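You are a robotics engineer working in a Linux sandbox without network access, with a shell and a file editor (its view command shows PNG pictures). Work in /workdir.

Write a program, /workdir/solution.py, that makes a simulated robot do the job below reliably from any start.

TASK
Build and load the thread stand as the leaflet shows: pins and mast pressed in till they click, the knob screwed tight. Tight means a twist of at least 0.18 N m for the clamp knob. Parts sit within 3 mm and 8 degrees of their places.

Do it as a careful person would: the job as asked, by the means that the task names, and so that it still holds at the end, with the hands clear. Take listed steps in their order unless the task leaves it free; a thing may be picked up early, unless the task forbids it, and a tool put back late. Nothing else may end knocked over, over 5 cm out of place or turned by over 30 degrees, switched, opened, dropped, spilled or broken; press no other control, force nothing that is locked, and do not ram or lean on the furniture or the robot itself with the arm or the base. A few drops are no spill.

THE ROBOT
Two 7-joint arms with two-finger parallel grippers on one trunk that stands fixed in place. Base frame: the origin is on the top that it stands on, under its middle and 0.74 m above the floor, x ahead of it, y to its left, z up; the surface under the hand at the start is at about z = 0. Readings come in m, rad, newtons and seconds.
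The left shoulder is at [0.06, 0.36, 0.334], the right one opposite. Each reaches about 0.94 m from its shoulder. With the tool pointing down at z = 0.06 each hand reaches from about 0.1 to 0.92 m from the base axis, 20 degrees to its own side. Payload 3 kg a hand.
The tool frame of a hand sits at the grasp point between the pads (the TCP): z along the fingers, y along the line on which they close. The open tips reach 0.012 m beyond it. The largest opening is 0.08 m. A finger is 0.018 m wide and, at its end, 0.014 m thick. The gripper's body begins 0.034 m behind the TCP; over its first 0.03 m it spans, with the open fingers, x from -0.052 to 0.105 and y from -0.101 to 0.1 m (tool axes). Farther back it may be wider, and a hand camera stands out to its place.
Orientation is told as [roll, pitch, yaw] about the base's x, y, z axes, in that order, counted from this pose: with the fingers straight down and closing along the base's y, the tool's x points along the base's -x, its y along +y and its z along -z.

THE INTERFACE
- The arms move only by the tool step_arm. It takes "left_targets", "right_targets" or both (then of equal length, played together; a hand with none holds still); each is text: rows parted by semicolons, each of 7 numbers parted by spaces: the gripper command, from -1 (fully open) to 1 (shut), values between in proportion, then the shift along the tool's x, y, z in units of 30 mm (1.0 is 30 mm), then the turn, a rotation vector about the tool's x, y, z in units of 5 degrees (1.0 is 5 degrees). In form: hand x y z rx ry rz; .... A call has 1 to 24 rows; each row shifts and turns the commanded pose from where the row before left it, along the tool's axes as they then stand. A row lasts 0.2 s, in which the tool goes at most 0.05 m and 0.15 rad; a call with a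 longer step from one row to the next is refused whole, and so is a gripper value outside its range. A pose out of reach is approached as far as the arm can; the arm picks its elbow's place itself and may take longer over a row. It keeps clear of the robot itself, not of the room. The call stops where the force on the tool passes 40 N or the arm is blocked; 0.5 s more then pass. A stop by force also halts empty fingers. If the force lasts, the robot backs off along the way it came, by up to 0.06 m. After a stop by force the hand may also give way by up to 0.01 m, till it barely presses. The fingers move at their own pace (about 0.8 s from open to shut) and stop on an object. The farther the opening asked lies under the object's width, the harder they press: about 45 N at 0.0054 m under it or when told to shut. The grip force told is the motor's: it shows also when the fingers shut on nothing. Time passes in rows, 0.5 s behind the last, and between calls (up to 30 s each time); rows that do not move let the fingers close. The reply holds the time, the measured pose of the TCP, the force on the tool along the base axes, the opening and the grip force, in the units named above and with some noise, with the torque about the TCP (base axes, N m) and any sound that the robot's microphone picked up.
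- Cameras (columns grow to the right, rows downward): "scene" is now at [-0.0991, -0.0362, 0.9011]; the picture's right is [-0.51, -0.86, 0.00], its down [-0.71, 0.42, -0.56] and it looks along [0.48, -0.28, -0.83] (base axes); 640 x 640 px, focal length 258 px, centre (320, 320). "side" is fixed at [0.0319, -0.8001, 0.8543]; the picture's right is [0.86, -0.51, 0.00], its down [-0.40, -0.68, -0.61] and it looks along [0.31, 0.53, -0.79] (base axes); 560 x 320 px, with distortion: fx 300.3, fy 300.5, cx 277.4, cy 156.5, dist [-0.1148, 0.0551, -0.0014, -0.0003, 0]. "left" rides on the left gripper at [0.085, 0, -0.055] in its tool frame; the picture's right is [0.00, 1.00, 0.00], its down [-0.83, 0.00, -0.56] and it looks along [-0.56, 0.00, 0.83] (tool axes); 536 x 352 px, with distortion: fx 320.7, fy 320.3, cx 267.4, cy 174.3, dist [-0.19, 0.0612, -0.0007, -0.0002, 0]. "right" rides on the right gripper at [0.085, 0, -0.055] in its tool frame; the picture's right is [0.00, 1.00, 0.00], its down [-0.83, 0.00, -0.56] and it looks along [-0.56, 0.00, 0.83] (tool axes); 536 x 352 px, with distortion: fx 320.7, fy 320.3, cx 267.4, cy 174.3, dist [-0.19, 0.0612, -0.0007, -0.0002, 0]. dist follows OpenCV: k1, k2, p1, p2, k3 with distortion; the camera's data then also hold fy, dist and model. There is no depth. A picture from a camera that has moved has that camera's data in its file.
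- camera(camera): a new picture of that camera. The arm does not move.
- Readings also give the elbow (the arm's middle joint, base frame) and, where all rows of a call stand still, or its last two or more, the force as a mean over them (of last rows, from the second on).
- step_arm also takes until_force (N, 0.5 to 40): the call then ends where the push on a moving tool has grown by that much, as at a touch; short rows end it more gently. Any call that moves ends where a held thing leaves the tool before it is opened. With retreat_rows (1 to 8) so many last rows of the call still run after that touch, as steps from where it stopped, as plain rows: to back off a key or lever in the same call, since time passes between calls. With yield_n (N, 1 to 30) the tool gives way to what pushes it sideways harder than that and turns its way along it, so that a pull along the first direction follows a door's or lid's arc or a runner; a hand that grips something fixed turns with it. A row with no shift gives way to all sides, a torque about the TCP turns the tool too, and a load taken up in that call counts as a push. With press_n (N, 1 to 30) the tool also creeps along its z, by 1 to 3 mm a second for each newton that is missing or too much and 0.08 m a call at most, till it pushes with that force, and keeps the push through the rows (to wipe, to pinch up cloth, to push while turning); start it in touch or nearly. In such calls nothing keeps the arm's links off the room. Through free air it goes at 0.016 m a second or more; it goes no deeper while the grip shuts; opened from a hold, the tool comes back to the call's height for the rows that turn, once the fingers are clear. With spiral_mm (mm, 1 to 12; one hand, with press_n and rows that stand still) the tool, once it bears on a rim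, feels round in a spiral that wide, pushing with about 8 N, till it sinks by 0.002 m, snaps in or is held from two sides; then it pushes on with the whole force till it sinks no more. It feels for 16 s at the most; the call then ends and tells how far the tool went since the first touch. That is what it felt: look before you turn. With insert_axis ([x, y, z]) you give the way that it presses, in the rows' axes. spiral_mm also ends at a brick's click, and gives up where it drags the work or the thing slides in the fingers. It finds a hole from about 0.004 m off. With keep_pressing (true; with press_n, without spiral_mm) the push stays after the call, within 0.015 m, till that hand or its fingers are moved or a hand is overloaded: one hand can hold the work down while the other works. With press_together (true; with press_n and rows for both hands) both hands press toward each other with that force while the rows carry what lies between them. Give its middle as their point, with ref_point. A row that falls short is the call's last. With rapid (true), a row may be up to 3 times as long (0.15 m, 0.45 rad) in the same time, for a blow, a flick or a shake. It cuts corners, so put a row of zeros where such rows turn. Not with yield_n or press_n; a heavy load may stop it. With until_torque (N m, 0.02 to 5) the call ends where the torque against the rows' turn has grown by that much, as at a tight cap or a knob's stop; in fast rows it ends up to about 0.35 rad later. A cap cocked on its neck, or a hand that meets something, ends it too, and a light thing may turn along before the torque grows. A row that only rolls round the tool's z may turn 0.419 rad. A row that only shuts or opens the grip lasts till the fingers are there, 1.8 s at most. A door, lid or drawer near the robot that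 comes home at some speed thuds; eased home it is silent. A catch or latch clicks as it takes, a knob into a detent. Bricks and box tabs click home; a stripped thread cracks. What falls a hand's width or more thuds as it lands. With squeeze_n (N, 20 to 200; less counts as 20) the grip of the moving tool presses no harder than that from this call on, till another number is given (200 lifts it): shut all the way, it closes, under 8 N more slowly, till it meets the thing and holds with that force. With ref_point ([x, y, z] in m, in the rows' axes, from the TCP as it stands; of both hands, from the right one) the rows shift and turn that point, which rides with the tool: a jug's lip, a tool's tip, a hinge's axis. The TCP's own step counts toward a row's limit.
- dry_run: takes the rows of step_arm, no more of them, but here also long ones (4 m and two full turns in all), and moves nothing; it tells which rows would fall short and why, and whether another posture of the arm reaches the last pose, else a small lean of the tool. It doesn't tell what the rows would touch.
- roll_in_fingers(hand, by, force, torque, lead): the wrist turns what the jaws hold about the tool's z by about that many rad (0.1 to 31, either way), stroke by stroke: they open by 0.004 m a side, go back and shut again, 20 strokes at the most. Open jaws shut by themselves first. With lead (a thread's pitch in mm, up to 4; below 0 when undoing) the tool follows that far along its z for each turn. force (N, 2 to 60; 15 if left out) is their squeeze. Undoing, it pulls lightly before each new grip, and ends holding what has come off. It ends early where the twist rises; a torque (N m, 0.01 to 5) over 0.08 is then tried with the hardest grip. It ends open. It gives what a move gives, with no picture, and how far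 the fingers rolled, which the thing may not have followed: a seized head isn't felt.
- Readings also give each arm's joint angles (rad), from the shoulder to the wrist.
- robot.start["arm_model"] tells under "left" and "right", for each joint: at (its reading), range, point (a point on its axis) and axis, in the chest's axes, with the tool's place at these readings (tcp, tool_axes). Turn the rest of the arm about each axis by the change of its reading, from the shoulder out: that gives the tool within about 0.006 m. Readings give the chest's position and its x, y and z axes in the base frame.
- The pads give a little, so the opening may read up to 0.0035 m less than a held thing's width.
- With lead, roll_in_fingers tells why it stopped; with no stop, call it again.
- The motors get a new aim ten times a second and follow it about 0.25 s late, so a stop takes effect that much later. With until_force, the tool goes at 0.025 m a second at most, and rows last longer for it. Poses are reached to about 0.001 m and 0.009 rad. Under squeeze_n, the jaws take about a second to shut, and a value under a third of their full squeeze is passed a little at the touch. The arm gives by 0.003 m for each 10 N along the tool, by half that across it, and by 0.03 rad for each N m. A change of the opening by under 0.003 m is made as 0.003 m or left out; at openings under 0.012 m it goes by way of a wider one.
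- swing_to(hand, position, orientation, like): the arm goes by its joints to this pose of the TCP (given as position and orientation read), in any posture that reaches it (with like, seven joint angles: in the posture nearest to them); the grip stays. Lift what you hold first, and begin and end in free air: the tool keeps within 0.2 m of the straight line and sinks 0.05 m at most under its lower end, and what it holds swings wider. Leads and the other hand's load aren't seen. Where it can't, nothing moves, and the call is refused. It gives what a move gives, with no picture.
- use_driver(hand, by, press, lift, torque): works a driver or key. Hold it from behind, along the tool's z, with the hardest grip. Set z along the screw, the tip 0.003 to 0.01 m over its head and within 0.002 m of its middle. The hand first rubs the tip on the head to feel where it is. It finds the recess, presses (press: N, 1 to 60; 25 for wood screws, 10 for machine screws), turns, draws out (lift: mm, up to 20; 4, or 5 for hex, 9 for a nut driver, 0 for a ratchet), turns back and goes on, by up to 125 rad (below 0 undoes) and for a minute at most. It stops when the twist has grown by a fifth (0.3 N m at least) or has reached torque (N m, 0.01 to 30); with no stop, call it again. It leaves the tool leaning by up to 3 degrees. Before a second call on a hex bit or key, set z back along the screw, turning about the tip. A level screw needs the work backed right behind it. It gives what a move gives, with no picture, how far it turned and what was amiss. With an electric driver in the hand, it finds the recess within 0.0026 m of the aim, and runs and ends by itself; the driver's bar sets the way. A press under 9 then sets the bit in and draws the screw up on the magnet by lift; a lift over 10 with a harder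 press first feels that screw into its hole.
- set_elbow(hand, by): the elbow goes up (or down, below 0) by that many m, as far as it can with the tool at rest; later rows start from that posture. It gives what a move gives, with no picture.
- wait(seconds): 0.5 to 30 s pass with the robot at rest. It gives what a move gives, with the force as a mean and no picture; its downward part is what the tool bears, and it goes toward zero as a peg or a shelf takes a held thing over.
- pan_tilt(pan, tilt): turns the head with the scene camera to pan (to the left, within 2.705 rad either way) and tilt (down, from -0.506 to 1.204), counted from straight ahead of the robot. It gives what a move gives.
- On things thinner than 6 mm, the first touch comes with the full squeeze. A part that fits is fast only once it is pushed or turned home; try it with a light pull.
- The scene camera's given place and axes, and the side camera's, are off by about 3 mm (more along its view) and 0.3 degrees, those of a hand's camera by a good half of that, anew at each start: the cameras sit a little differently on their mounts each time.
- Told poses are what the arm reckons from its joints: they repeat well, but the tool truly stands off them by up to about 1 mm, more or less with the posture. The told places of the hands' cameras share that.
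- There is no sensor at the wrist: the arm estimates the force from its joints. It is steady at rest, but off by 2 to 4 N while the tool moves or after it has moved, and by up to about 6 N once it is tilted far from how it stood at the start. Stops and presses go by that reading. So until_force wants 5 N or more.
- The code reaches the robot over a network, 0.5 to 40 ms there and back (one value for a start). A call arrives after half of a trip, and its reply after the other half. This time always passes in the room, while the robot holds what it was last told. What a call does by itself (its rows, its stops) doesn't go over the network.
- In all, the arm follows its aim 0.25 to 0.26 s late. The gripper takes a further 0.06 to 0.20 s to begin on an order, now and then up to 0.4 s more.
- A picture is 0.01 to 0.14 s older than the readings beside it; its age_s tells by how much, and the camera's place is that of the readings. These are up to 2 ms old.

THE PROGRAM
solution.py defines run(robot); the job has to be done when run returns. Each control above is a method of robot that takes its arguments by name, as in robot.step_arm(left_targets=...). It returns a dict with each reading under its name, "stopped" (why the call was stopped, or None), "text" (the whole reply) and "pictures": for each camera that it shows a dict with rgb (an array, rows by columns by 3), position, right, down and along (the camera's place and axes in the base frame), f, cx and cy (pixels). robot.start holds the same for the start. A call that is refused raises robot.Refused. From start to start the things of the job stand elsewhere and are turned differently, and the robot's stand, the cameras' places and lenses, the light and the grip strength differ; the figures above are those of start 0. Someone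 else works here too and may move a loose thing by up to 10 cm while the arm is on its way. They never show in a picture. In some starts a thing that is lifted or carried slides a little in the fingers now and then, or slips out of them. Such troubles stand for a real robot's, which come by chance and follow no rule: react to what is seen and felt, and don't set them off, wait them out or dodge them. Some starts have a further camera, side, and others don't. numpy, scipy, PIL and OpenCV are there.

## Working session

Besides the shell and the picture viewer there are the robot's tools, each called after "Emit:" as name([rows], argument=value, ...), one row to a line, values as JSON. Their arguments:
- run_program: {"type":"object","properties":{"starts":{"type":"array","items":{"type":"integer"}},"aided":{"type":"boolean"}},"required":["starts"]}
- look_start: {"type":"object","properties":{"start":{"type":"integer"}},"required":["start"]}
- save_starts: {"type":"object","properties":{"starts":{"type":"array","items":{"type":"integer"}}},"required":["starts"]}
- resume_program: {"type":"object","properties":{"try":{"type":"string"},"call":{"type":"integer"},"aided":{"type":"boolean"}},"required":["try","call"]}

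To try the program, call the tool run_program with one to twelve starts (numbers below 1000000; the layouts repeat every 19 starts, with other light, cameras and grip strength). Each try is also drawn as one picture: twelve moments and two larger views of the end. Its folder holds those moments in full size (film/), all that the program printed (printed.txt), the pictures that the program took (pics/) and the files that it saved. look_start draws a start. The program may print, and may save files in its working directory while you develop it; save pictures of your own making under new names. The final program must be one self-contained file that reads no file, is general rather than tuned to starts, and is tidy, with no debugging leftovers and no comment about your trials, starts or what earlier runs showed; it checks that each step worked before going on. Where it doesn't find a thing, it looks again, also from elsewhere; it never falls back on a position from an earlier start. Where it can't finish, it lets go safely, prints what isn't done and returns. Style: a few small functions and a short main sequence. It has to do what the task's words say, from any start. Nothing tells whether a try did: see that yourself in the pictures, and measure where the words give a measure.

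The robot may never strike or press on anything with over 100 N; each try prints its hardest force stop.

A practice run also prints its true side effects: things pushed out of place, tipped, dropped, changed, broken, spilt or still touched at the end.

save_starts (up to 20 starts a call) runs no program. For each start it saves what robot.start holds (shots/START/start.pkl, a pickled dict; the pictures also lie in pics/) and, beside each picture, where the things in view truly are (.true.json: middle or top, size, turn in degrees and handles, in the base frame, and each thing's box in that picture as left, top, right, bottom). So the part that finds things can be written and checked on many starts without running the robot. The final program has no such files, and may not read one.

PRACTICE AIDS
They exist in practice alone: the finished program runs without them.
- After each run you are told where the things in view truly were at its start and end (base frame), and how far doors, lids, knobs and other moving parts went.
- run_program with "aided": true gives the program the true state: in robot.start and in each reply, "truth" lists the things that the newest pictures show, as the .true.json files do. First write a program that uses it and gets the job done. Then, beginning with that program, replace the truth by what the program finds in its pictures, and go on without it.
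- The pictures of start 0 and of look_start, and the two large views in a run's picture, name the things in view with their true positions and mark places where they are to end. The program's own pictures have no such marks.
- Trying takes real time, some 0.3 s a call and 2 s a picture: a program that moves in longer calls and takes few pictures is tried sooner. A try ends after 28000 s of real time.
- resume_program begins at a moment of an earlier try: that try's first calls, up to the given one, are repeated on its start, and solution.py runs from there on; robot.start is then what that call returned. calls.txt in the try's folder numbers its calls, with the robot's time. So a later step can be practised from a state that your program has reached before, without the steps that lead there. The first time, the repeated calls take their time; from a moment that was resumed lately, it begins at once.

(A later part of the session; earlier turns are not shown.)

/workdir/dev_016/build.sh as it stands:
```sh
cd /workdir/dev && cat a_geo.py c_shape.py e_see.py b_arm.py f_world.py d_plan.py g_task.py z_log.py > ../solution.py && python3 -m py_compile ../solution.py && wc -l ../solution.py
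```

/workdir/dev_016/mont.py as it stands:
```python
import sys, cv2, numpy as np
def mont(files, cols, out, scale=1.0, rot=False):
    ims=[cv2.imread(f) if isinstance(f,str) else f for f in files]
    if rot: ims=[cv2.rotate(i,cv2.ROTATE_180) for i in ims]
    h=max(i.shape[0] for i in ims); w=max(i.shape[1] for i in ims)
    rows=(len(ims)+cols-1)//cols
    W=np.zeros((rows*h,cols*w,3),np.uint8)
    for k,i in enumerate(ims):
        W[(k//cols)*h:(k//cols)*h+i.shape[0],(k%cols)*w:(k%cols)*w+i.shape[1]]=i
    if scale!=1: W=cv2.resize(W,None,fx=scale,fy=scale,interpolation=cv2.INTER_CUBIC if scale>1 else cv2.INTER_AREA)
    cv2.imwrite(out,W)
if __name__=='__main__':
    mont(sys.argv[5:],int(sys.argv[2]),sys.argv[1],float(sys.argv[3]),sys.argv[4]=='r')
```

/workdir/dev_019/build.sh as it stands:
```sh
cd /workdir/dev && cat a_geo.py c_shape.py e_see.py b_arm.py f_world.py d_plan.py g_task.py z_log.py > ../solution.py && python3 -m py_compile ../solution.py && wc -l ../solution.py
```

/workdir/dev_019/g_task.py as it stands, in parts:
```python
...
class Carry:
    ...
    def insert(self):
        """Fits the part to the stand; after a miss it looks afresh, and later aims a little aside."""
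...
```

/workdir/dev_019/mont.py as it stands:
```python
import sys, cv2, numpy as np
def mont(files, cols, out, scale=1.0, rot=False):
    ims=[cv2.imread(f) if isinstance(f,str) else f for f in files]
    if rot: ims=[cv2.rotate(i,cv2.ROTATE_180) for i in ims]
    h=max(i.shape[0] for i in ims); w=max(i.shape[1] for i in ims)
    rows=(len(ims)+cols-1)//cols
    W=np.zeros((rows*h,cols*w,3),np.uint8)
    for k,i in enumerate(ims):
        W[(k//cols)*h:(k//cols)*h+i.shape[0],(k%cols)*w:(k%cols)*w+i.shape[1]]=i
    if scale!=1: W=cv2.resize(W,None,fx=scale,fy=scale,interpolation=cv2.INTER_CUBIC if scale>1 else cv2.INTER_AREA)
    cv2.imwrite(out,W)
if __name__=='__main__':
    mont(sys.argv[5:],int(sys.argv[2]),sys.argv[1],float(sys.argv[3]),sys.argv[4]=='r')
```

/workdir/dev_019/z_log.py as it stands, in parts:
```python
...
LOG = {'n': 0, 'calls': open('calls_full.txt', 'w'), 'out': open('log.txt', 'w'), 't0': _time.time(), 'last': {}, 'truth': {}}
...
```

```bash
cd /workdir && cat dev/f_world.py dev/z_log.py
```

```text
# ---------------------------------------------------------------- keeping track of the things

NAMES = ['base', 'leaflet', 'tray', 'tray', 'rack',
         'red cone', 'blue cone', 'cream cone', 'holder', 'holder', 'holder', 'guide', 'mast', 'knob', 'pin', 'pin', 'pin']
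Finding = namedtuple('Finding', 'least pitch yaws slack', defaults=[(0, 0, 0, 0)])
FINDING = {  # least share of edges that counts as seen; pitch and yaws of the search; slack in height, tilts and yaw
    'base': Finding(0.3, 0.006, range(0, 360, 4), (0, 0, 0, 0.1)), 'rack': Finding(0.28, 0, (), (0, 0, 0, 0.1)),
    'tray': Finding(0.38, 0.006, range(0, 180, 4), (0, 0, 0, 0.1)),
    'leaflet': Finding(0.4, 0.006, range(-45, 46, 3), (0, 0, 0, 0.1)),
    'guide': Finding(0.55, 0.005, range(0, 360, 4), (0.01, 0.15, 0.15, 0.1)),
    'mast': Finding(0.26, 0.003, range(0, 180, 20), (0, 0.015, 0.015, 0.01)),
    'pin': Finding(0.24, 0.002, (0,), (0, 0.01, 0.01, 0)), 'knob': Finding(0.3, 0.003, (0,)),
    'cone': Finding(0.3, 0.003, (0,)), 'holder': Finding(0.25, 0.003, (0,))}
MOUNT_SLACK = np.array([0.001, 0.001, 0.002, 0.003, 0.003, 0.003])
AREA = (0.1, 0.7, -0.8, 0.55)  # the table before the robot, and points from which the cameras see all of it
LOOKOUTS = [(0.37, 0.33), (0.29, 0.16), (0.39, -0.01), (0.29, -0.15), (0.39, -0.3), (0.33, -0.49)]
MARGIN = 0.018  # room kept round an arm on its way


def grid(x0, x1, y0, y1, pitch):
    xy = np.mgrid[x0:x1 + 1e-6:pitch, y0:y1 + 1e-6:pitch].reshape(2, -1).T
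    return np.c_[xy, np.zeros(len(xy))]


class Thing:
    """T is its pose, or None while unknown. It is `fast` once clicked in or screwed tight, `fitted` once its step is done."""

    def __init__(self, name):
        self.name, self.kind = name, name.split()[-1]
        self.shape = SHAPES[self.kind]
        self.T, self.fitted, self.fast, self.lost_at = None, False, False, None
        self.hints, self.not_at, self.failed = [], [], []

    @property
    def balls(self):
        return moved(self.T, BALLS[self.kind])


class World:
    """The arms, the things, and the means to move among the things and to find them."""

    def __init__(self, robot):
        readings = dict(robot.start)
        self.arms = [Arm(robot, readings, side) for side in ('left', 'right')]
        self.things = [Thing(name) for name in NAMES]
        self.base, self.first_views, self.surveys = self.things[0], [], 0

    def known(self, but=None, kind=None):
        return [t for t in self.things if t is not but and t.T is not None and kind in (None, t.kind)]

    def balls(self, arm, but=None):
        """All that the arm has to keep clear of: the things, both arms' columns, the other's upper arm and the head's pole."""
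        robot = [beads([*a.shoulder[:2], 0.03], a.shoulder, (0.085, 0.065), 0.03) for a in self.arms]
        robot += [beads(a.shoulder, a.shoulder + [-0.05, 0, 0.32], (0.105, 0.07), 0.04) for a in self.arms if a is not arm]
        return np.vstack([t.balls for t in self.known(but)] + robot + [beads((-0.03, 0, 0), (-0.03, 0, 0.8), 0.03, 0.04)])

    def ground(self, places):
        """The places, each brought to the height of the tray, the base or the table under it."""
        z = np.zeros(len(places))
        for kind, half, top in (('tray', (0.137, 0.092), 0.004), ('base', (0.134, 0.066), 0.012)):
            for thing in self.known(kind=kind):
                z[(np.abs(apply(inv(thing.T), places)[:, :2]) < half).all(1)] = top
        return np.c_[places[:, :2], z]

    def route(self, arm, before, after, opening, held=None, load=None, margin=MARGIN):
        """Joins two lists of corners by a free way, so that the whole passes the dry run; None if there is none."""
        ways = arm.ways((before or [arm.command])[-1], after[0], self.balls(arm, held), opening, load, margin)
        return next(filter(arm.reaches, (before + way + after for way in islice(ways, 6))), None)

    def travel(self, arm, T, held=None, load=None):
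        """Moves the arm to T by a free way; where only a narrow one is left, it goes slowly."""
        for share in (1, 1, 1, 0.6, 0.6, 0.3):
            corners = self.route(arm, [], [T], max(arm.opening, arm.width), held, load, share * MARGIN)
            if corners:
                note('narrow', share) if share < 1 else 0  # DEV
                return arm.move(list(arm.sweep([arm.command] + corners, 0.06 * share)), 0.045 * share)
        raise Retry('the %s arm finds no free way' % arm.side)

    def park(self, but=None):
        """Takes the arms out to their sides."""
        for arm in self.arms:
            rest = arm.from_polar([arm.sign * 1.3, 0.48, 0.36, arm.sign * np.pi / 4, 0, 0])
            if arm is not but and not close(arm.pose, rest, 0.03):
                self.travel(arm, rest)

    def go(self, arm, T, held=None, load=None):
        self.park(but=arm)
        self.travel(arm, T, held, load)

    def look(self, arm):
        view = View(arm.call('camera', camera=arm.side)['pictures'][arm.side], arm)
        keep(self, view)  # DEV
        return view

    def look_from(self, stops):
        """Pictures from those of the (arm, pose) pairs that can be reached."""
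        views = []
        for arm, T in stops:
            with suppress(Retry):
                arm.opening = 0.08
                self.go(arm, T)
                views.append(self.look(arm))
        note('views', len(views))  # DEV
        return views

    def lookout(self, point, height):
        """The arm and pose that bring a camera most easily straight above the point."""
        stops = [(arm, pose(np.r_[point[:2], height] - aim(yaw, 0.6) @ CAMERA_AT, aim(yaw, 0.6)))
                 for arm in self.arms for yaw in (0, -0.8, 0.8)]
        return min(stops, key=lambda s: s[0].strain(s[1]) + gap(s[1], pose(R=aim(0, 0.6)))[1] / 3
                   + 0.5 * (s[0].sign * (point[1] + 0.1) < 0))

    def match(self, thing, views, T, rise=0.0, reach=0.012):
        """The pose at T or within reach of it that fits the views best, and how sure it is. `rise` is slack in height."""
        finding, big = FINDING[thing.kind], thing.shape.radius > 0.08 and thing.kind != 'mast'
        others = [(t.shape, t.T) for t in self.known(thing)]

        def settle(start, shift, reaches):
            slack = np.r_[shift, shift, np.multiply(finding.slack, not thing.fast) + [rise, 0, 0, 0]]
            T, share, _ = fit(thing.shape, views, start, slack, others, reaches)
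            colour = colour_match(thing, views, T[:3, :3], T[None, :3, 3])[0] if thing.kind in PARTS else 1
            return T, share * min(1, 2 * colour) * (T[2, :3] @ start[2, :3] > 0.97)

        places = T[:3, 3] + grid(-reach, reach, -reach, reach, 0.001)
        shifted = pose(places[edge_match(thing.shape, views, T[:3, :3], places, big).argmax()], T[:3, :3])
        there = settle(T, 0.001, (4, 3, 2, 1.5, 1, 1))
        near = settle(shifted, 0.003, (5, 4, 3, 3, 2, 2, 1.5, 1, 1) if big else (2, 1.5, 1.5, 1, 1))
        return near if near[1] > 1.1 * there[1] else there

    def accept(self, thing, matches, strictness=1.0):
        """Takes the surest of the matches as the thing's pose, if it is sure enough."""
        T, sureness = max(matches, key=lambda m: m[1], default=(None, 0))
        report(self, thing, T, sureness, matches)  # DEV
        if sureness < strictness * FINDING[thing.kind].least:
            return False
        if thing is self.base:
            for part in self.things:
                part.T = T @ inv(thing.T) @ part.T if part.fitted else part.T
        thing.T, thing.lost_at, thing.hints = T, None, []
        return True

    def refit(self, thing, views, **options):
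        return self.accept(thing, [self.match(thing, views, thing.T, **options)], 0.8)

    def usual_places(self, thing):
        """Where the thing was seen last, was taken from or meant to go, and the holders that are made for it."""
        places = [T for T in (thing.T, *thing.hints) if T is not None]
        if thing.kind == 'rack':
            places = [tray.T @ pose(R=spin(yaw)) for tray in self.known(kind='tray') for yaw in (0, np.pi)]
        for rack in self.known(kind='rack'):
            places += {'pin': [rack.T @ pose([*at, 0.004]) for at in SLEEVES],
                       'mast': [rack.T @ pose([*SOCKET, 0.004], spin(np.pi / 2))]}.get(thing.kind, [])
        return places

    def vacant(self, thing, T):
        """Whether no like thing stands at T, and the fingers have not come up empty there."""
        spots = [t.T for t in self.known(thing, thing.kind)] + thing.not_at
        return all(gap(T, spot)[0] > (0.1 if thing.kind == 'tray' else 0.012) for spot in spots)

    def roomy(self, thing, T):
        return all(apart(moved(T, BALLS[thing.kind]), t.balls) > -0.005 for t in self.known(thing) if t.kind in PARTS)

    def confirm(self, thing, views):
        places = [T for T in self.usual_places(thing) if self.vacant(thing, T)]
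        return self.accept(thing, [self.match(thing, views, T, reach=0.005) for T in places])

    def search(self, thing, views):
        """Finds the thing anywhere but on the leaflet. For thin parts, edges that were there at the first look don't count."""
        finding = FINDING[thing.kind]
        if not finding.pitch:
            return False
        places = grid(*AREA, finding.pitch)
        for leaflet in self.known(thing, 'leaflet'):
            places = places[(np.abs(apply(inv(leaflet.T), places)[:, :2] - [0.11, 0]) > [0.11, 0.21]).any(1)]
        if thing.kind in PARTS:
            places = self.ground(places) + 0.004 * UP * (thing.kind == 'guide')
        found = candidates(thing, views, [spin(np.radians(yaw)) for yaw in finding.yaws], places, 12)
        matches = [self.match(thing, views, T, reach=0.003) for T in found if self.vacant(thing, T)]
        if thing.kind in ('pin', 'mast'):
            matches = [(T, sure - max(0, edge_match(thing.shape, self.first_views, T[:3, :3], T[None, :3, 3], False)[0]))
                       for T, sure in matches]
        return self.accept(thing, [(T, sure) for T, sure in matches
                                   if self.vacant(thing, T) and (thing.kind not in PARTS or self.roomy(thing, T))])

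    def locate(self, thing, views):
        return self.confirm(thing, views) or self.search(thing, views)

    def calibrate(self, views):
        """Learns how each camera sits on its hand by looking at the base from four sides."""
        for arm in self.arms[::-1]:
            bearing, radius, height = arm.polar(pose(self.base.T[:3, 3] + 0.28 * UP, DOWN))[:3]
            own = [view for view in views if view.arm is arm] + self.look_from(
                (arm, arm.from_polar([bearing, np.clip(radius, 0.36, 0.62), height, twist * arm.sign, 0, 0]))
                for twist in (-2.1, -0.7, 0.7, 2.1))
            fits = [fit(self.base.shape, own, self.base.T @ pose(R=spin(yaw)), [0.01, 0.01, 0, 0, 0, 0.1],
                        reaches=(6, 6, 4, 3, 2, 1.5, 1, 1), mount_slack=MOUNT_SLACK) for yaw in (0, np.pi)]
            T, share, mount = max(fits, key=lambda f: f[1])
            note('mount', arm.side, [round(f[1], 2) for f in fits], mount[:3, 3])  # DEV
            if share < FINDING['base'].least:
                raise Retry('the %s camera could not be calibrated on the base' % arm.side)
            self.base.T, arm.mount = T, arm.mount @ mount

    def survey(self):
        """Looks over the work area, each time from other points, and closely where a part got lost; finds what is loose."""
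        aside = [spin(2.4 * self.surveys + a)[:2, 0] for a in (0, 2.1, 4.2)]
        stops = [self.lookout(t.lost_at + 0.05 * way, 0.36) for t in self.things if t.lost_at is not None for way in aside]
        stops += [self.lookout(point + 0.03 * aside[0] * (self.surveys > 0), 0.43) for point in LOOKOUTS]
        self.surveys += 1
        views = self.look_from(stops)
        if not self.locate(self.base, views):
            raise Retry('the base is not in sight')
        if not self.first_views:
            self.calibrate(views)
            self.refit(self.base, views)
        for thing in self.things[1:]:
            if thing.kind not in PARTS:
                self.locate(thing, views)
        self.find_parts(views)
        self.first_views = self.first_views or views

    def find_parts(self, views):
        """A part that doesn't show is still kept clear of where it was, unless it got lost."""
        missing = {t: t.T for t in self.things if t.kind in PARTS and not t.fitted and not self.confirm(t, views)}
        for thing in missing:
            thing.T = None
        for thing in missing:
            self.search(thing, views)
        for thing, last in missing.items():
            if thing.T is None and thing.lost_at is None:
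                thing.T = last


import pickle, json, time as _time
LOG = {'n': 0, 'calls': open('calls_full.txt', 'w'), 'out': open('log.txt', 'w'), 't0': _time.time(), 'last': {}, 'truth': {}}
_print = print
def print(*a, **k):
    if 'file' in k: return _print(*a, **k)
    _print(*a); _print(*a, file=LOG['out'], flush=True)
def note(*a):
    _print('[%4.0f]' % LOG['last'].get('time', 0), *[np.round(x, 4).tolist() if isinstance(x, (np.ndarray, float, tuple)) else x for x in a], file=LOG['out'], flush=True)
def log_call(arm, control, arguments, reply):
    LOG['last'].update(reply)
    s = arm.side
    extra = [l for l in reply['text'].split('\n') if not l.startswith(('left', 'right', 'chest', 'head', 'time', 'taken'))]
    opts = {k: v for k, v in arguments.items() if 'targets' not in k}
    _print(reply.get('time'), control, s, opts, reply.get(s + '_position'), reply.get(s + '_orientation'), reply.get(s + '_force'), reply.get(s + '_gripper_width'), reply.get(s + '_gripper_force'), reply.get(s + '_joint angles'), reply.get(s + '_elbow'), extra, file=LOG['calls'], flush=True)
    if any('heard' in l or 'held' in l or 'blocked' in l for l in extra): note(control, [l[:110] for l in extra])
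    for name in {t['name'] for t in reply.get('truth') or []}:
        LOG['truth'][name] = [t for t in reply['truth'] if t['name'] == name] + LOG['truth'].get(name, [])[:3]
def keep(world, view):
    LOG['n'] += 1
    pic = dict(view.picture); pic['rgb'] = cv2.imencode('.png', pic['rgb'])[1]
    pickle.dump(dict(pic=pic, truth=LOG['last'].get('truth'), time=LOG['last'].get('time'), tool=view.arm.pose, width=view.arm.width, side=view.arm.side, mount=view.arm.mount,
                     things=[(t.name, t.T, t.fitted) for t in world.things]), open('k%03d.pkl' % LOG['n'], 'wb'))
_KEY = {'base': 'base', 'tray': 'tray', 'rack': 'pin tray', 'leaflet': 'leaflet', 'holder': 'holder', 'guide': 'thread guide', 'mast': 'mast', 'knob': 'knob', 'pin': 'spool pin',
        'red cone': 'red', 'blue cone': 'blue', 'cream cone': 'cream'}
_MID = {'base': (0, 0, .019), 'tray': (0, 0, .006), 'rack': (0, 0, .013), 'leaflet': (.0965, 0, .133), 'holder': (0, 0, .015), 'guide': (0, -.03, .006), 'mast': (0, 0, .111), 'knob': (0, 0, .009), 'pin': (0, 0, .046), 'cone': (0, 0, .048)}
def report(world, thing, T, sure, matches):
    if T is None: return note('  see', thing.name, 'nothing') if matches else None
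    c = apply(T, _MID[thing.kind]); tr = [np.array(t['centre']) for n, ts in LOG['truth'].items() if _KEY[thing.name] in n for t in ts]
    err = (1e3 * (c - min(tr, key=lambda p: np.linalg.norm(p - c)))).round(1).tolist() if tr else ''
    rest = sorted((m[1] for m in matches if gap(m[0], T)[0] > 0.01 or gap(m[0], T)[1] > 0.5), reverse=True)[:1]
    note('  see k%03d' % LOG['n'], thing.name, '%.2f' % sure + ('' if sure >= FINDING[thing.kind][0] else ' NO'), ['%.2f' % r for r in rest] or '', T[:3, 3], 'yaw %.1f tilt %.1f' % (np.degrees(heading(T)), np.degrees(np.arccos(min(1, T[2, 2])))), 'err', err)
def start_log(world): LOG['last'].update(world.arms[0].readings)
def end_log(world): print('fitted %d real %.0f pics %d' % (sum(t.fitted for t in world.things), _time.time() - LOG['t0'], LOG['n']))
STEP_ERR = []
def steps_log(error): STEP_ERR.append((1000 * error).round(1).tolist())
def plan_log(g): note('==', g.thing.name, g.arm.side, 'cost', g.cost, 'fails', len(g.thing.failed), 'direct' if g.final else 'VIA %s' % g.where[:3, 3], g.arm.polar(g.thing.T @ g.pick).round(2), g.arm.polar(g.where @ g.put).round(2))
_note = note
def note(*a):
    if a[0] == 'down' and STEP_ERR: a = a + ('steps', str(STEP_ERR[-4:]).replace(' ', '')); STEP_ERR.clear()
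    _note(*a)
```

```bash
cd /workdir && cat dev/c_shape.py dev/e_see.py
```

```text
# ---------------------------------------------------------------- shapes of the things

# Places on the base (bosses for the pins, socket for the mast) and on the rack, the fittings of the pin tray.
PITCH, PIN_Y, MAST_Y = 0.085, -0.0198, 0.0435
BOSSES = [(x, PIN_Y) for x in (-PITCH, 0, PITCH)]
SLEEVES, SOCKET = [(x, 0.045) for x in (-0.095, -0.035, 0.025)], (0.095, 0.045)
RESTS = [(x, -0.06) for x in (-0.095, 0.025)]
BALLS = {  # the room that each thing takes up
    'pin': beads((0, 0, 0.005), (0, 0, 0.087), 0.0055, 0.006),
    'holder': np.vstack([bead_ring(0.024, 0.002, 0.004), bead_ring(0.009, 0.024, 0.006), [[0, 0, 0.014, 0.015]]]),
    'cone': np.vstack([beads((0, 0, 0.027), (0, 0, 0.074), (0.027, 0.022)), bead_ring(0.02, 0.008, 0.008),
                       bead_ring(0.013, 0.091, 0.005), bead_ring(0.008, 0.1, 0.003)]),
    'mast': np.vstack([beads((0, 0, 0.009), (0, 0, 0.2), 0.009), beads((0, 0, 0.2), (0, 0, 0.219), 0.004)]),
    'guide': np.vstack([beads((-0.09, y, 0.006), (0.09, y, 0.006), 0.006) for y in (-0.005, 0.005)]
                       + [beads((x, -0.012, 0.006), (x, -0.064, 0.006), (0.002, 0.006)) for x in (-PITCH, 0, PITCH)]),
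    'knob': bead_ring(0.007, 0.009, 0.009),
    'tray': bead_frame(0.1375, 0.0928, 0.009, 0.003),
    'rack': np.vstack([[[*SOCKET, 0.014, 0.015]], [[*at, 0.006, 0.012] for at in SLEEVES]]
                      + [beads((x, y - 0.012, 0.01), (x, y + 0.012, 0.01), 0.003, 0.005) for x, y in RESTS]),
    'base': np.vstack([bead_frame(0.128, 0.06, 0.006, 0.006), [[0, MAST_Y, 0.024, 0.018]],
                       [[x, PIN_Y, 0.012, 0.014] for x in (-PITCH, 0, PITCH)]]),
    'leaflet': np.vstack([beads((0.015, y, 0), (0.208, y, 0.262), 0.016, 0.025) for y in np.linspace(-0.2, 0.2, 17)]),
}


def loop(hx, hy, z, at=(0, 0), corner=0.0):
    """A level rectangle with rounded corners."""
    k = 8 if corner else 1
    a = (np.arange(4 * k) + 0.5) * np.pi / 2 / k
    rim = np.c_[np.cos(a), np.sin(a)]
    xy = np.sign(rim) * [hx - corner, hy - corner] + corner * rim / np.cos(np.pi / 4 / k) + at
    return np.c_[xy, np.full(4 * k, z)]


def ring(r, z, at=(0, 0)):
    return loop(r, r, z, at, r)


def lathe(*profile, at=(0, 0)):
    return [ring(r, z, at) for r, z in profile]


def drum(r, z0, z1, at=(0, 0)):
    return lathe((r, z0), (r, z1), at=at)


def block(hx, hy, z0, z1, at=(0, 0), corner=0.0):
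    return [loop(hx, hy, z, at, corner) for z in (z0, z1)]


class Shape:
    """Convex solids, each a stack of loops, and lines drawn on them; kept as points along their edges."""

    def __init__(self, solids, lines=(), spots=(), pitch=0.003):
        self.planes, self.spots, edges = [], np.reshape(spots, (-1, 3)), []
        for loops in map(np.array, solids):
            sides = unit(np.cross(np.roll(loops, -1, 1)[:-1] - loops[:-1], loops[1:] - loops[:-1]))
            faces = np.concatenate([0 * sides[:1] - UP, sides, 0 * sides[:1] + UP])
            anchors = np.concatenate([loops[:1], loops])
            self.planes.append(np.unique(np.dstack([faces, (faces * anchors).sum(2)]).reshape(-1, 4).round(9), axis=0))
            for k, i in np.ndindex(loops.shape[:2]):
                edges.append((loops[k, i - 1], loops[k, i], faces[k, i - 1], faces[k + 1, i - 1], False))
                if k:
                    edges.append((loops[k - 1, i], loops[k, i], faces[k, i - 1], faces[k, i], False))
        for line in lines:
            face = UP if line[0, 2] > 0 else -UP
            edges += [(line[i - 1], line[i], face, face, True) for i in range(len(line))]
        rows = []
        for a, b, one, other, drawn in edges:
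            length = np.linalg.norm(b - a)
            n = max(1, round(length / pitch))
            rows += [[*(a + (b - a) * (i + 0.5) / n), *(b - a) / length, *one, *other, drawn or one @ other < 0.4, length / n]
                     for i in range(n)]
        rows = np.array(rows)
        self.points, self.along, self.one, self.other = np.split(rows[:, :12], 4, axis=1)
        self.sharp, self.length = rows[:, 12] > 0, rows[:, 13]
        self.middle = (self.points.min(0) + self.points.max(0)) / 2
        self.radius = np.linalg.norm(self.points - self.middle, axis=1).max()

    def hides(self, points, eye):
        """Which of the points the solids hide from the eye, all in the shape's own frame."""
        hidden = np.zeros(len(points), bool)
        near = np.linalg.norm(np.cross(unit(points - eye), self.middle - eye), axis=1) < self.radius
        for planes in self.planes if near.any() else ():
            start = points[near] @ planes[:, :3].T - planes[:, 3] + 0.0002
            slope = (eye - points[near]) @ planes[:, :3].T + 1e-12
            enter = np.where(slope < 0, -start / slope, 0).max(1)
            leave = np.where(slope > 0, -start / slope, 1).min(1)
            hidden[near] |= np.maximum(enter, 0) < np.minimum(leave, 1)
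        return hidden

    def outline(self, eye):
        """Indices of the edge points that show from the eye."""
        sight = eye - self.points
        one, other = (sight * self.one).sum(1) > 0, (sight * self.other).sum(1) > 0
        drawn = np.flatnonzero((one != other) | (one & other & self.sharp))
        return drawn[~self.hides(self.points[drawn], eye)]


SHAPES = {  # solids, drawn lines, and spots that show the thing's colour
    'base': Shape([block(0.1344, 0.0662, 0.002, 0.0113, corner=0.031), block(0.0133, 0.0103, 0.0113, 0.0377, (0, MAST_Y))]
                  + [drum(0.0117, 0.0113, 0.0235, at) for at in BOSSES],
                  [loop(0.0082, 0.0052, 0.0377, (0, MAST_Y))] + [ring(0.0052, 0.0235, at) for at in BOSSES],
                  [(x, y, 0.012) for x in (-0.11, -0.045, 0.045, 0.11) for y in (-0.04, 0.04)]),
    'tray': Shape([block(0.139, 0.0943, 0.001, 0.004, corner=0.01)], [loop(0.139, 0.0943, 0.011, corner=0.01)],
                  [(x, y, 0.004) for x in (-0.12, -0.06, 0, 0.06, 0.12) for y in (-0.07, 0, 0.07)], 0.006),
    'rack': Shape([block(0.0085, 0.0116, 0.004, 0.0264, SOCKET)] + [drum(0.0105, 0.004, 0.0156, at) for at in SLEEVES]
                  + [block(0.003, 0.014, 0.004, 0.013, at) for at in RESTS]),
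    'pin': Shape([drum(0.0049, 0, 0.091)]),
    'holder': Shape([drum(0.0278, 0, 0.0046), lathe((0.0147, 0.0046), (0.013, 0.03))],
                    [ring(0.0054, 0.03), ring(0.0054, 0)], ring(0.021, 0.005)[::4]),
    'cone': Shape([lathe((0.0245, 0), (0.0277, 0.011), (0.0204, 0.088), (0.0169, 0.096)),
                   lathe((0.0117, 0.096), (0.011, 0.1028))], [ring(0.0084, 0.1028), ring(0.0169, 0.096)], ring(0.0225, 0.07)[::4]),
    'mast': Shape([block(0.0078, 0.0047, 0, 0.2), block(0.005, 0.0035, 0.2, 0.211), drum(0.003, 0.211, 0.222)]),
    'guide': Shape([block(0.095, 0.0111, 0, 0.0115)],
                   [loop(0.0054, 0.0039, 0.0115)] + [ring(0.0074, 0.006, (x, -0.0635))[::2] for x in (-PITCH, 0, PITCH)]
                   + [loop(0.0009, 0.022, 0.006, (x, -0.034)) for x in (-PITCH, 0, PITCH)],
                   [(x, 0, 0.012) for x in (-0.08, -0.06, -0.04, -0.02, 0.02, 0.04, 0.06, 0.08)]),
    'knob': Shape([drum(0.0143, 0.003, 0.0165)], spots=ring(0.009, 0.017)[::4]),
    'leaflet': Shape([[loop(0.001, 0.21, 0), loop(0.001, 0.21, 0.265, (0.193, 0))]], pitch=0.01,
                     spots=[(0.005, y, 0.01) for y in np.linspace(-0.19, 0.19, 9)]),
}


# ---------------------------------------------------------------- seeing

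def sample(image, uv):
    uv = np.asarray(uv, np.float32)
    return cv2.remap(image, uv[..., 0], uv[..., 1], cv2.INTER_LINEAR)


def nudge(values):
    return pose(values[:3], turn(values[3:]))


class View:
    """A picture of a hand's camera, with its gradients and the part of it that the fingers leave free."""

    def __init__(self, picture, arm):
        self.picture, self.arm = picture, arm
        self.told = pose(picture['position'], np.column_stack([picture[k] for k in ('right', 'down', 'along')]))
        self.image = cv2.GaussianBlur(picture['rgb'].astype(np.float32), (0, 0), 0.7)
        self.dx, self.dy = (cv2.Sobel(self.image, -1, *d, scale=1 / 8) for d in ((1, 0), (0, 1)))
        self.free = np.zeros(self.image.shape[:2], np.float32)
        self.free[3:-3, 3:-3] = 1
        corners = np.array([(x, y, z) for x in (-1, 1) for y in (-1, 1) for z in (-1, 1)])
        for middle, half in list(zip(*hand_boxes(arm.width)))[-4:]:
            uv = self.project(apply(inv(self.told) @ arm.pose, middle + corners * (half + 0.002)))
            cv2.fillConvexPoly(self.free, cv2.convexHull(uv.round().astype(np.int32)), 0)
        xx, xy, yy = (cv2.GaussianBlur((a * b).mean(2), (0, 0), 0.6)
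                      for a, b in ((self.dx, self.dx), (self.dx, self.dy), (self.dy, self.dy)))
        faint = 0.5 + 0.025 * cv2.GaussianBlur(self.image.mean(2), (0, 0), 2)
        self.grain = np.dstack([xx - yy, 2 * xy]) * (self.free / (xx + yy + faint ** 2))[..., None]
        self.haze = 1.5 * cv2.GaussianBlur(self.grain, (0, 0), 2.5)
        red, green, blue = np.log(cv2.GaussianBlur(self.image, (0, 0), 1) + 2).transpose(2, 0, 1)
        self.tint = np.dstack([red - green, blue - green, green - np.median(green)])

    @property
    def pose(self):
        return self.told @ self.arm.mount

    def project(self, points):
        """Pixels of points given in the camera's frame."""
        k1, k2, p1, p2, k3 = self.picture['dist']
        depth = np.maximum(points[..., 2], 0.005)
        x, y = points[..., 0] / depth, points[..., 1] / depth
        r = x * x + y * y
        gain = 1 + r * (k1 + r * (k2 + r * k3)) + 2 * p1 * y + 2 * p2 * x
        return np.stack([self.picture['f'] * (x * gain + p2 * r) + self.picture['cx'],
                         self.picture['fy'] * (y * gain + p1 * r) + self.picture['cy']], -1)

    def faces(self, point, margin):
        x, y, depth = apply(inv(self.pose), point)
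        return abs(x) < depth + margin and abs(y) < 0.65 * depth + margin

    def edges(self, shape, T, others=()):
        """The shape's edge points that show at pose T, their normals in the picture and their lengths in pixels."""
        eye, M = self.pose[:3, 3], inv(self.pose) @ T
        i = shape.outline(apply(inv(T), eye))
        for other, where in others:
            i = i[~other.hides(apply(inv(where) @ T, shape.points[i]), apply(inv(where), eye))]
        along = (self.project(apply(M, shape.points[i] + 1e-4 * shape.along[i])) - self.project(apply(M, shape.points[i]))) / 1e-4
        return shape.points[i], unit(along)[:, ::-1] * [1, -1], np.linalg.norm(along, axis=1) * shape.length[i]

    def agreement(self, uv, normals, hazy=False):
        """1 where a clear edge runs across the normals, 0 on plain ground, -1 where one runs along them."""
        doubled = np.c_[normals[:, 0] ** 2 - normals[:, 1] ** 2, 2 * normals[:, 0] * normals[:, 1]]
        return (sample(self.haze if hazy else self.grain, uv) * doubled[:, None]).sum(2)

    def nearest_edge(self, uv, normals, reach):
        """How far along each normal the likeliest edge lies, and how well it agrees."""
        steps = np.arange(-2.5 * reach - 0.5, 2.5 * reach + 0.6, 0.5)
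        at = uv[:, None] + steps[:, None] * normals[:, None]
        slope = np.linalg.norm(sample(self.dx, at) * normals[:, None, :1] + sample(self.dy, at) * normals[:, None, 1:], axis=2)
        before, here, after = slope[:, :-2], slope[:, 1:-1], slope[:, 2:]
        merit = ((here > before) & (here >= after)) * self.agreement(at[:, 1:-1], normals).clip(0) * np.exp(-0.5 * (steps[1:-1] / reach) ** 2)
        best = np.arange(len(uv)), merit.argmax(1)
        peak = 0.25 * (before - after)[best] / np.minimum((before - 2 * here + after)[best], -1e-6)
        return steps[1:-1][best[1]] + peak.clip(-0.5, 0.5), merit[best]


def fit(shape, views, T, slack, others=(), reaches=(4, 3, 2, 1.5, 1, 1), about=None, mount_slack=0.0):
    """Draws the shape's edges onto those in the views.

    `slack` bounds the shift and turn in the frame `about`, `mount_slack` those of the camera on its mount.
    Returns the pose, the share of its edges that was found, and the camera's correction."""
    about = pose(T[:3, 3]) if about is None else about
    scale = np.r_[slack, np.broadcast_to(mount_slack, 6)]
    free = np.flatnonzero(scale)
    x = np.zeros(12)

    def place(x):
        return about @ nudge(x[:6] * scale[:6]) @ inv(about) @ T, nudge(x[6:] * scale[6:])

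    def pixels(view, points, x):
        where, mount = place(x)
        return view.project(apply(inv(view.pose @ mount) @ where, points))

    for reach in reaches:
        normal, pull, found, shown = np.eye(len(free)), -x[free], 0.0, 60.0
        for view in views:
            points, normals, lengths = view.edges(shape, place(x)[0], others)
            if len(points):
                uv = pixels(view, points, x)
                offset, merit = view.nearest_edge(uv, normals, reach)
                lengths = lengths * (sample(view.free, uv[None])[0] > 0.99)
                J = np.column_stack([((pixels(view, points, x + 0.01 * np.eye(12)[k]) - uv) * normals).sum(1) / 0.01 for k in free])
                weighted = J.T * merit * np.minimum(lengths, 3) / 4
                normal, pull = normal + weighted @ J, pull + weighted @ offset
                found, shown = found + lengths @ merit, shown + lengths.sum()
        x[free] += np.linalg.solve(normal, pull)
    return place(x)[0], found / shown, place(x)[1]


TINTS = {  # log of red to green, of blue to green, of brightness to the table's; and how much each varies
    'base': ((-0.15, -0.11, -0.42), (0.08, 0.1, 0.45)), 'leaflet': ((0.04, -0.1, 0.2), (0.08, 0.1, 0.4)),
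    'tray': ((0.03, -0.03, -0.2), (0.08, 0.09, 0.5)),
    'holder': ((0.06, -0.06, -1.3), (0.14, 0.14, 0.45)), 'knob': ((0.05, -0.05, -1.0), (0.12, 0.12, 0.4)),
    'guide': ((0.05, -0.1, 0.5), (0.08, 0.11, 0.25)), 'red cone': ((0.8, -0.18, -0.84), (0.3, 0.2, 0.6)),
    'cream cone': ((0.1, -0.21, 0.15), (0.08, 0.11, 0.35)), 'blue cone': ((-0.27, 0.22, -0.54), (0.15, 0.17, 0.6))}


def colour_match(thing, views, R, places):
    """How well, from 0 to 1, the colours in the views fit the thing at each of the places."""
    if thing.name not in TINTS:
        return np.ones(len(places))
    (usual, spread), total, shown = TINTS[thing.name], 0, 0.5
    for view in views:
        spots = thing.shape.spots[~thing.shape.hides(thing.shape.spots, (view.pose[:3, 3] - places.mean(0)) @ R)]
        if len(spots):
            uv = view.project(apply(inv(view.pose), (spots @ R.T)[:, None] + places))
            free = sample(view.free, uv)
            total += (free * np.exp(-(((sample(view.tint, uv) - usual) / spread) ** 2).sum(2) / 4)).sum(0)
            shown += free.sum(0)
    return total / shown + np.zeros(len(places))


def edge_match(shape, views, R, places, hazy):
    """How well, from -1 to 1, the edges in the views fit the shape at each of the places, which lie close together."""
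    total, shown = 0, 0
    for view in views:
        points, normals, lengths = view.edges(shape, pose(places.mean(0), R))
        if len(points):
            some = np.searchsorted(np.cumsum(lengths), (np.arange(64) + 0.5) / 64 * lengths.sum())
            uv = view.project(apply(inv(view.pose), (points[some] @ R.T)[:, None] + places))
            total += view.agreement(uv, normals[some], hazy).sum(0)
            shown += sample(view.free, uv).sum(0)
    return total / (shown + 32) + np.zeros(len(places))


def candidates(thing, views, rotations, places, count):
    """The likeliest poses of a thing that rests on one of the places, well apart from each other."""
    big, found = thing.shape.radius > 0.08, []
    tiles = np.unique(np.floor(places[:, :2] / (0.16 if big else 0.05)), axis=0, return_inverse=True)[1].ravel()
    for tile in range(tiles.max() + 1):
        here = places[tiles == tile]
        facing = [view for view in views if view.faces(here.mean(0), 0.12)]
        for R in rotations if facing else ():
            at = here - R @ thing.shape.middle * [1, 1, 0] - (thing.shape.points @ R[2]).min() * UP * (R[2, 2] < 0.9)
            colour = colour_match(thing, facing, R, at)
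            at, colour = at[colour > 0.3], colour[colour > 0.3]
            if len(at):
                score = edge_match(thing.shape, facing, R, at, big) * colour ** 0.5
                found.append((score.max(), pose(at[score.argmax()], R)))
    best = []
    for _, T in sorted(found, key=lambda f: -f[0]):
        if len(best) < count and all(np.linalg.norm(apply(T - other, thing.shape.middle)) > 0.012 or
                                     big and gap(T, other)[1] > 0.2 for other in best):
            best.append(T)
    return best
```

```bash
cd /workdir && for s in 1007 1010 1014 1011 1012 1013; do echo == $s; ls runs/019_start$s | head -20 | tr '\n' ' '; echo; ls runs/019_start$s/pics | wc -l; cat runs/019_start$s/printed.txt | uniq -c | head -20; done; head -5 runs/019_start1007/calls.txt | cut -c1-300; cat dev/off.py dev/calls.py dev/kv.py
```

```text
== 1007
calls.txt film film.png pics printed.txt solution.py 
340
      1 knob: it does not go in
      1 knob: the right arm did not get there (stopped in row 16 (right hand): the force on the tool passed its limit at 46 N (the readings are from after the stop); the commanded pose is now the measured one)
      1 knob: the right arm did not get there (stopped in row 15 (right hand): the force on the tool passed its limit at 64 N (the readings are from after the stop); the commanded pose is now the measured one)
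      6 knob: the knob is not in sight
      1 knob: the fingers missed it
      2 knob: it is no longer where it was
      1 Not done: knob
== 1010
calls.txt film film.png pics printed.txt solution.py 
348
      1 knob: it is not where it was put
      2 knob: the knob is not in sight
      2 knob: it is no longer where it was
      1 knob: the knob is not in sight
      6 knob: it is no longer where it was
      1 Not done: knob
== 1014
calls.txt film film.png pics printed.txt solution.py 
344
      1 holder: the fingers met something on their way to it
      1 knob: it is not where it was put
     11 knob: the knob is not in sight
      1 Not done: knob
== 1011
calls.txt film film.png pics printed.txt solution.py 
426
      1 pin: the right arm did not get there (stopped in row 15 (right hand): the force on the tool passed its limit at 49 N (the readings are from after the stop); the commanded pose is now the measured one)
      1 pin: the right arm did not get there (stopped in row 13 (right hand): the force on the tool passed its limit at 76 N (the readings are from after the stop); the commanded pose is now the measured one)
      1 pin: the right arm did not get there (stopped in row 15 (right hand): the force on the tool passed its limit at 56 N (the readings are from after the stop); the commanded pose is now the measured one)
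      1 blue cone: it slipped out of the fingers
      1 mast: it is no longer where it was
      3 mast: the mast is not in sight
      1 mast: the fingers missed it
      1 mast: it is no longer where it was
      1 mast: the right arm did not get there (stopped in row 7 (right hand): the force on the tool passed its limit at 66 N (the readings are from after the stop); the commanded pose is now the measured one)
      5 mast: the mast is not in sight
      1 Not done: mast, guide, knob
== 1012
calls.txt film film.png pics printed.txt solution.py 
68
      1 holder: it is no longer where it was
     11 holder: the right arm finds no free way
      1 Not done: holder, red cone, cream cone, blue cone, mast, guide, knob
== 1013
calls.txt film film.png pics printed.txt solution.py 
296
      1 cream cone: it slipped out of the fingers
     11 cream cone: the cream cone is not in sight
      1 Not done: cream cone, blue cone, mast, guide, knob
1 0.9 s step_arm
2 1.9 s step_arm
3 1.9 s dry_run
4 5.6 s step_arm
5 5.7 s dry_run
"""offline harness: loads the dev modules, rebuilds a World from a run's pkl"""
import sys, glob, pickle, time, os
import numpy as np, cv2
sys.path.insert(0,'/workdir/dev')
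for m in open('/workdir/dev/build.sh').read().split():
    if m.endswith('.py') and 'z_log' not in m and 'solution' not in m: exec(open('/workdir/dev/'+os.path.basename(m)).read())
from kv import kload
from mont import mont
def note(*a): pass
def log_call(*a): pass
def keep(*a): pass
def report(*a): pass
def steps_log(*a): pass
def plan_log(*a): pass
class FakeRobot:
    class Refused(Exception): pass
    def __init__(s, n=0): s.start = pickle.load(open('/workdir/shots/%d/start.pkl' % n, 'rb'))
def set_pose(arm, T, width=0.08):
    arm.readings[arm.side+'_position'] = T[:3,3].copy(); arm.readings[arm.side+'_orientation'] = Rotation.from_matrix(T[:3,:3]@DOWN).as_euler('xyz')
    arm.readings[arm.side+'_gripper_width'] = width; arm.command = arm.pose
def world_at(f, n=0):
    w = World(FakeRobot(n)); d = kload(f)
    items=list(d['things'])
    for t in w.things: _, t.T, t.fitted = items.pop([i[0] for i in items].index(t.name))
    return w
def getview(f, w):
    d = kload(f); a = w.arms[d['side']=='right']; set_pose(a, d['tool'], d['width'])
    v = View(d['pic'], a); v.d = d; v.f = f
    v.truth = [(KIND[t['name']], tpose(t), t) for t in d['truth'] or [] if t['name'] in KIND]
    return v
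KIND = {'thread stand base': 'base', 'cone holder': 'holder', 'thread guide': 'guide', 'spool pin': 'pin', 'guide mast': 'mast', 'clamp knob': 'knob',
         'red thread cone': 'red cone', 'blue thread cone': 'blue cone', 'cream thread cone': 'cream cone', 'pin tray': 'rack', 'cone tray': 'tray', 'thread stand leaflet': 'leaflet'}
def tpose(t):
    k = KIND[t['name']].split()[-1]; c, a = np.array(t['centre']), np.radians(t['yaw'])
    if k == 'guide': return pose(c - 0.006 * UP + spin(a) @ [0, 0.030, 0], spin(a))
    if k in ('tray','rack'): return pose([c[0], c[1], 0], spin(wrap(2*(a + np.pi / 2))/2))
    if k == 'leaflet': return pose([c[0] - 0.0965, c[1], 0], spin(a + np.pi / 2))
    return pose(c - {'base':.019,'pin':.046,'holder':.015,'cone':.048,'mast':.111,'knob':.009}[k] * UP, spin(a))
def overlay(v, items, z=3, crop=None, gamma=0.6, rot=True):
    im = (255*(v.picture['rgb'][:,:,::-1]/255.)**gamma).astype(np.uint8)
    im = cv2.resize(im, None, fx=z, fy=z, interpolation=cv2.INTER_CUBIC)
    allp=[]
    for shape, T, *c in items:
        p, n, l = v.edges(shape, T)
        if not len(p): continue
        uv = v.project(apply(inv(v.pose) @ T, p)); ok = sample(v.free, uv[None])[0] > .99
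        for q in (uv[ok] + .5) * z - .5:
            im[int(round(q[1])), int(round(q[0]))] = c[0] if c else (0,0,255); allp.append(q)
            if z<=2: im[int(round(q[1]))+1, int(round(q[0]))] = c[0] if c else (0,0,255)
    if crop and allp:
        allp=np.array(allp); c=((allp.min(0)+allp.max(0))/2).astype(int); w,h=crop
        x0=int(np.clip(c[0]-w//2,0,im.shape[1]-w)); y0=int(np.clip(c[1]-h//2,0,im.shape[0]-h)); im=im[y0:y0+h,x0:x0+w]
    return cv2.rotate(im, cv2.ROTATE_180) if rot else im
import sys,re
run,a,b=sys.argv[1],float(sys.argv[2]),float(sys.argv[3])
for l in open(run+'/calls_full.txt'):
    if l.startswith('None') or not a<=float(l.split()[0])<=b: continue
    m=re.match(r"(\S+) (\S+) (\S+) (\{.*?\}) (\[.*?\]) (\[.*?\]) (\[.*?\]) (\S+) (\S+) (\[.*?\]) (\[.*?\]) (.*)",re.sub(r"'insert_axis': \[.*?\],? ?",'',l))
    t,c,s,o,p,r,f,w,g,j,e,x=m.groups()
    print(t,c[:4],s[0],o.replace("'",''),p,r,f,w,g,j if len(sys.argv)>4 else '',x[:130] if x!='[]' else '')
import sys, pickle, cv2, numpy as np, glob
sys.path.insert(0,'/workdir/dev')
from mont import mont
def kload(f):
    d = pickle.load(open(f,'rb')); d['pic']['rgb'] = cv2.imdecode(d['pic']['rgb'], 1); return d
if __name__=='__main__':
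    out, cols, scale = sys.argv[1], int(sys.argv[2]), float(sys.argv[3])
    ims=[]
    for f in sys.argv[4:]:
        im = kload(f)['pic']['rgb'][:,:,::-1].copy()
        im = cv2.rotate(im, cv2.ROTATE_180)
        cv2.putText(im, f.split('/')[-2][-8:]+' '+f.split('/')[-1][:-4], (3,12), 0, 0.4, (0,0,255), 1)
        ims.append(im)
    mont(ims, cols, out, scale)
```

```bash
cd /workdir && for s in 1007 1010 1014; do echo == $s; grep -n -v 'dry_run' runs/019_start$s/calls.txt | awk '{print $1,$2,$4}' | sed 's/^[0-9]*://' | awk 'BEGIN{p=0} /roll/{if(!p){p=NR}} {a[NR]=$0} END{if(!p)p=NR; for(i=p-16;i<p+22&&i<=NR;i++) printf "%s | ", a[i]; print ""}'; ls runs/019_start$s/film; done; ls runs/019_start1007/pics | head; cat runs/019_start1007/pics/$(ls runs/019_start1007/pics | grep json | tail -1)
```

```text
== 1007
843 1283.6 step_arm | 845 1288.6 step_arm | 846 1288.6 camera | 848 1291.2 step_arm | 849 1291.2 camera | 851 1293.8 step_arm | 852 1293.8 camera | 854 1299.2 step_arm | 855 1301.4 step_arm | 857 1306.7 step_arm | 858 1307.7 step_arm | 859 1307.7 camera | 861 1309.9 step_arm | 862 1309.9 camera | 864 1312.5 step_arm | 865 1312.5 camera | 867 1322.8 step_arm | 
00_0s.png
01_57s.png
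02_95s.png
03_162s.png
04_236s.png
05_329s.png
06_408s.png
07_564s.png
08_814s.png
09_1006s.png
10_1176s.png
11_1323s.png
== 1010
373 570.0 camera | 374 571.5 step_arm | 375 573.0 step_arm | 376 589.8 step_arm | 377 590.9 step_arm | 378 590.9 camera | 379 592.5 step_arm | 380 594.0 step_arm | 381 610.7 step_arm | 382 611.9 step_arm | 383 611.9 camera | 384 613.1 step_arm | 385 613.9 step_arm | 386 614.8 step_arm | 387 615.8 step_arm | 388 617.0 step_arm | 389 639.0 roll_in_fingers | 390 640.0 step_arm | 391 643.5 roll_in_fingers | 392 644.7 step_arm | 393 648.3 roll_in_fingers | 394 649.5 step_arm | 395 653.0 roll_in_fingers | 396 654.3 step_arm | 397 657.8 roll_in_fingers | 398 659.1 step_arm | 399 662.6 roll_in_fingers | 400 663.8 step_arm | 401 667.4 roll_in_fingers | 402 668.6 step_arm | 403 669.3 step_arm | 404 670.7 step_arm | 405 670.7 camera | 406 671.5 step_arm | 407 673.2 step_arm | 409 678.6 step_arm | 410 679.9 step_arm | 412 685.5 step_arm | 
00_0s.png
01_64s.png
02_89s.png
03_169s.png
04_237s.png
05_329s.png
06_417s.png
07_590s.png
08_841s.png
09_1095s.png
10_1217s.png
11_1391s.png
== 1014
403 628.5 step_arm | 404 628.5 camera | 405 630.1 step_arm | 406 631.2 step_arm | 407 632.4 step_arm | 408 633.3 step_arm | 409 634.4 step_arm | 410 636.0 step_arm | 412 641.3 step_arm | 413 642.5 step_arm | 414 642.5 camera | 415 643.8 step_arm | 416 644.7 step_arm | 417 645.7 step_arm | 418 646.6 step_arm | 419 647.8 step_arm | 420 670.9 roll_in_fingers | 421 672.1 step_arm | 422 676.5 roll_in_fingers | 423 677.8 step_arm | 424 682.2 roll_in_fingers | 425 683.4 step_arm | 426 708.4 roll_in_fingers | 427 709.6 step_arm | 428 759.4 roll_in_fingers | 429 760.7 step_arm | 430 809.5 roll_in_fingers | 431 810.7 step_arm | 432 859.9 roll_in_fingers | 433 861.1 step_arm | 434 861.8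 step_arm | 435 863.1 step_arm | 436 863.2 camera | 437 864.0 step_arm | 438 865.7 step_arm | 440 871.1 step_arm | 441 873.2 step_arm | 443 879.7 step_arm | 
00_0s.png
01_56s.png
02_96s.png
03_166s.png
04_231s.png
05_320s.png
06_500s.png
07_708s.png
08_957s.png
09_1121s.png
10_1315s.png
11_1466s.png
000_left.json
000_left.png
000_right.json
000_right.png
000_scene.json
000_scene.png
000_side.json
000_side.png
008_left.json
008_left.png
{"position": [0.3028, -0.5063, 0.4298], "right": [-0.0068, 1.0, 0.0055], "down": [1.0, 0.0068, 0.001], "along": [0.0009, 0.0055, -1.0], "f": 320.7, "cx": 267.4, "cy": 174.3, "fy": 320.3, "dist": [-0.19, 0.0612, -0.0007, -0.0002, 0], "model": "radial", "age_s": 0.042}
```

View /workdir/runs/019_start1011/film.png

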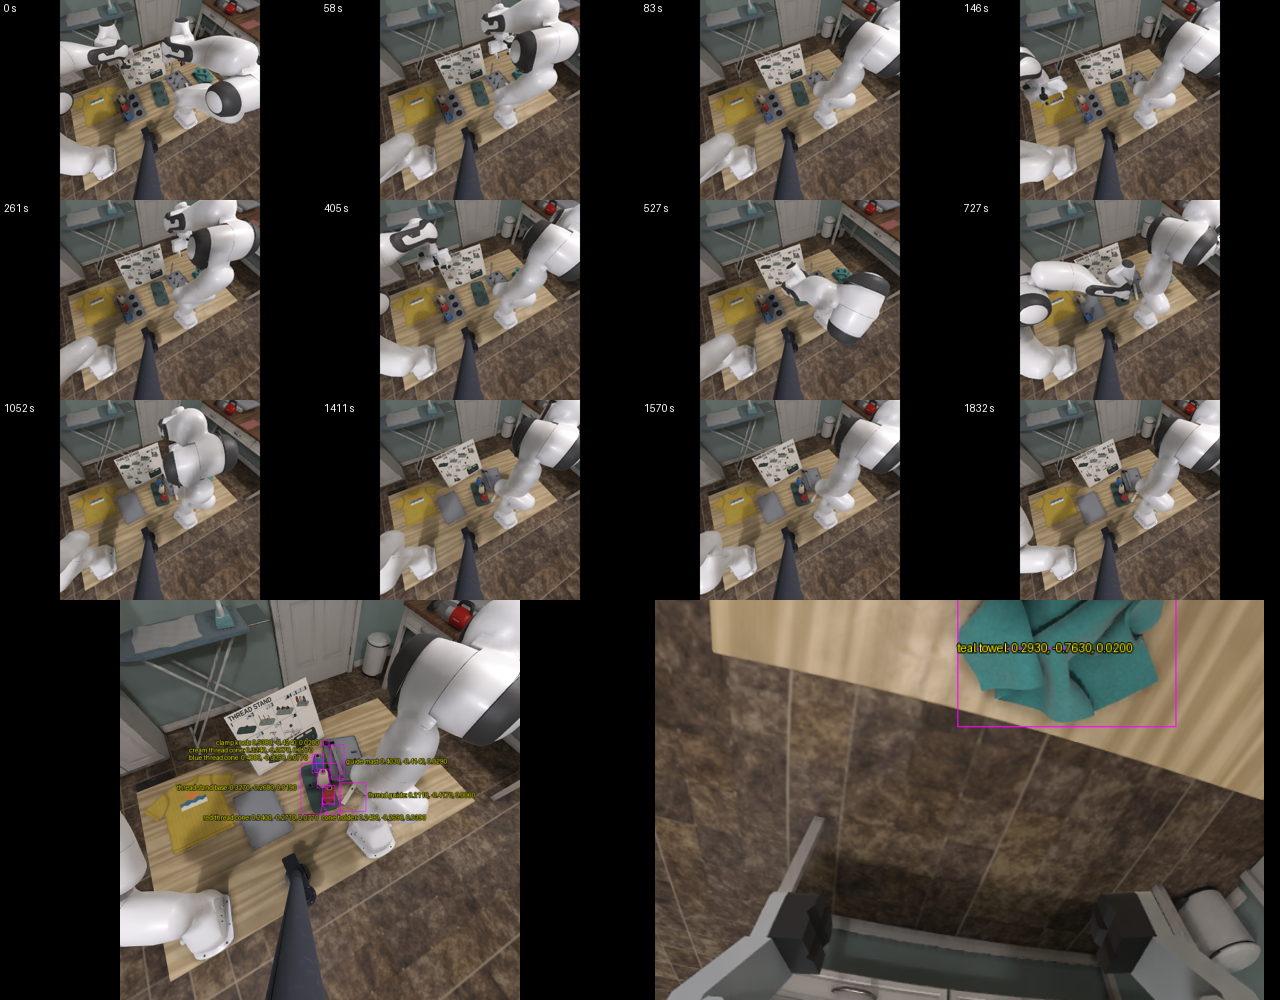

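```bash
cd /workdir && python3 - <<'E'
import sys,glob,cv2
sys.path.insert(0,'dev')
from mont import mont
ims=[]
def add(s,ns):
    for n in ns:
        for f in glob.glob('runs/019_start%d/pics/%03d_*.png'%(s,n)):
            im=cv2.rotate(cv2.imread(f),cv2.ROTATE_180); cv2.putText(im,'%d %d'%(s,n),(3,14),0,.5,(0,0,255),1); ims.append(im)
add(1010,[373,378,383,405]); add(1014,[414,436])
mont(ims,3,'v/a.png',0.9)
E
cat >> dev/z_log.py <<'E'
_note2 = note
def note(*a):
    _note2(*a)
    LOG['retries'] = LOG.get('retries', 0) + 1 if a[0] == 'RETRY' else 0 if a[0] in ('down', 'roll') else LOG.get('retries', 0)
    if LOG['retries'] > 2: raise SystemError('dev stop')
E
sh dev/build.sh
```

```text
1251 ../solution.py
```

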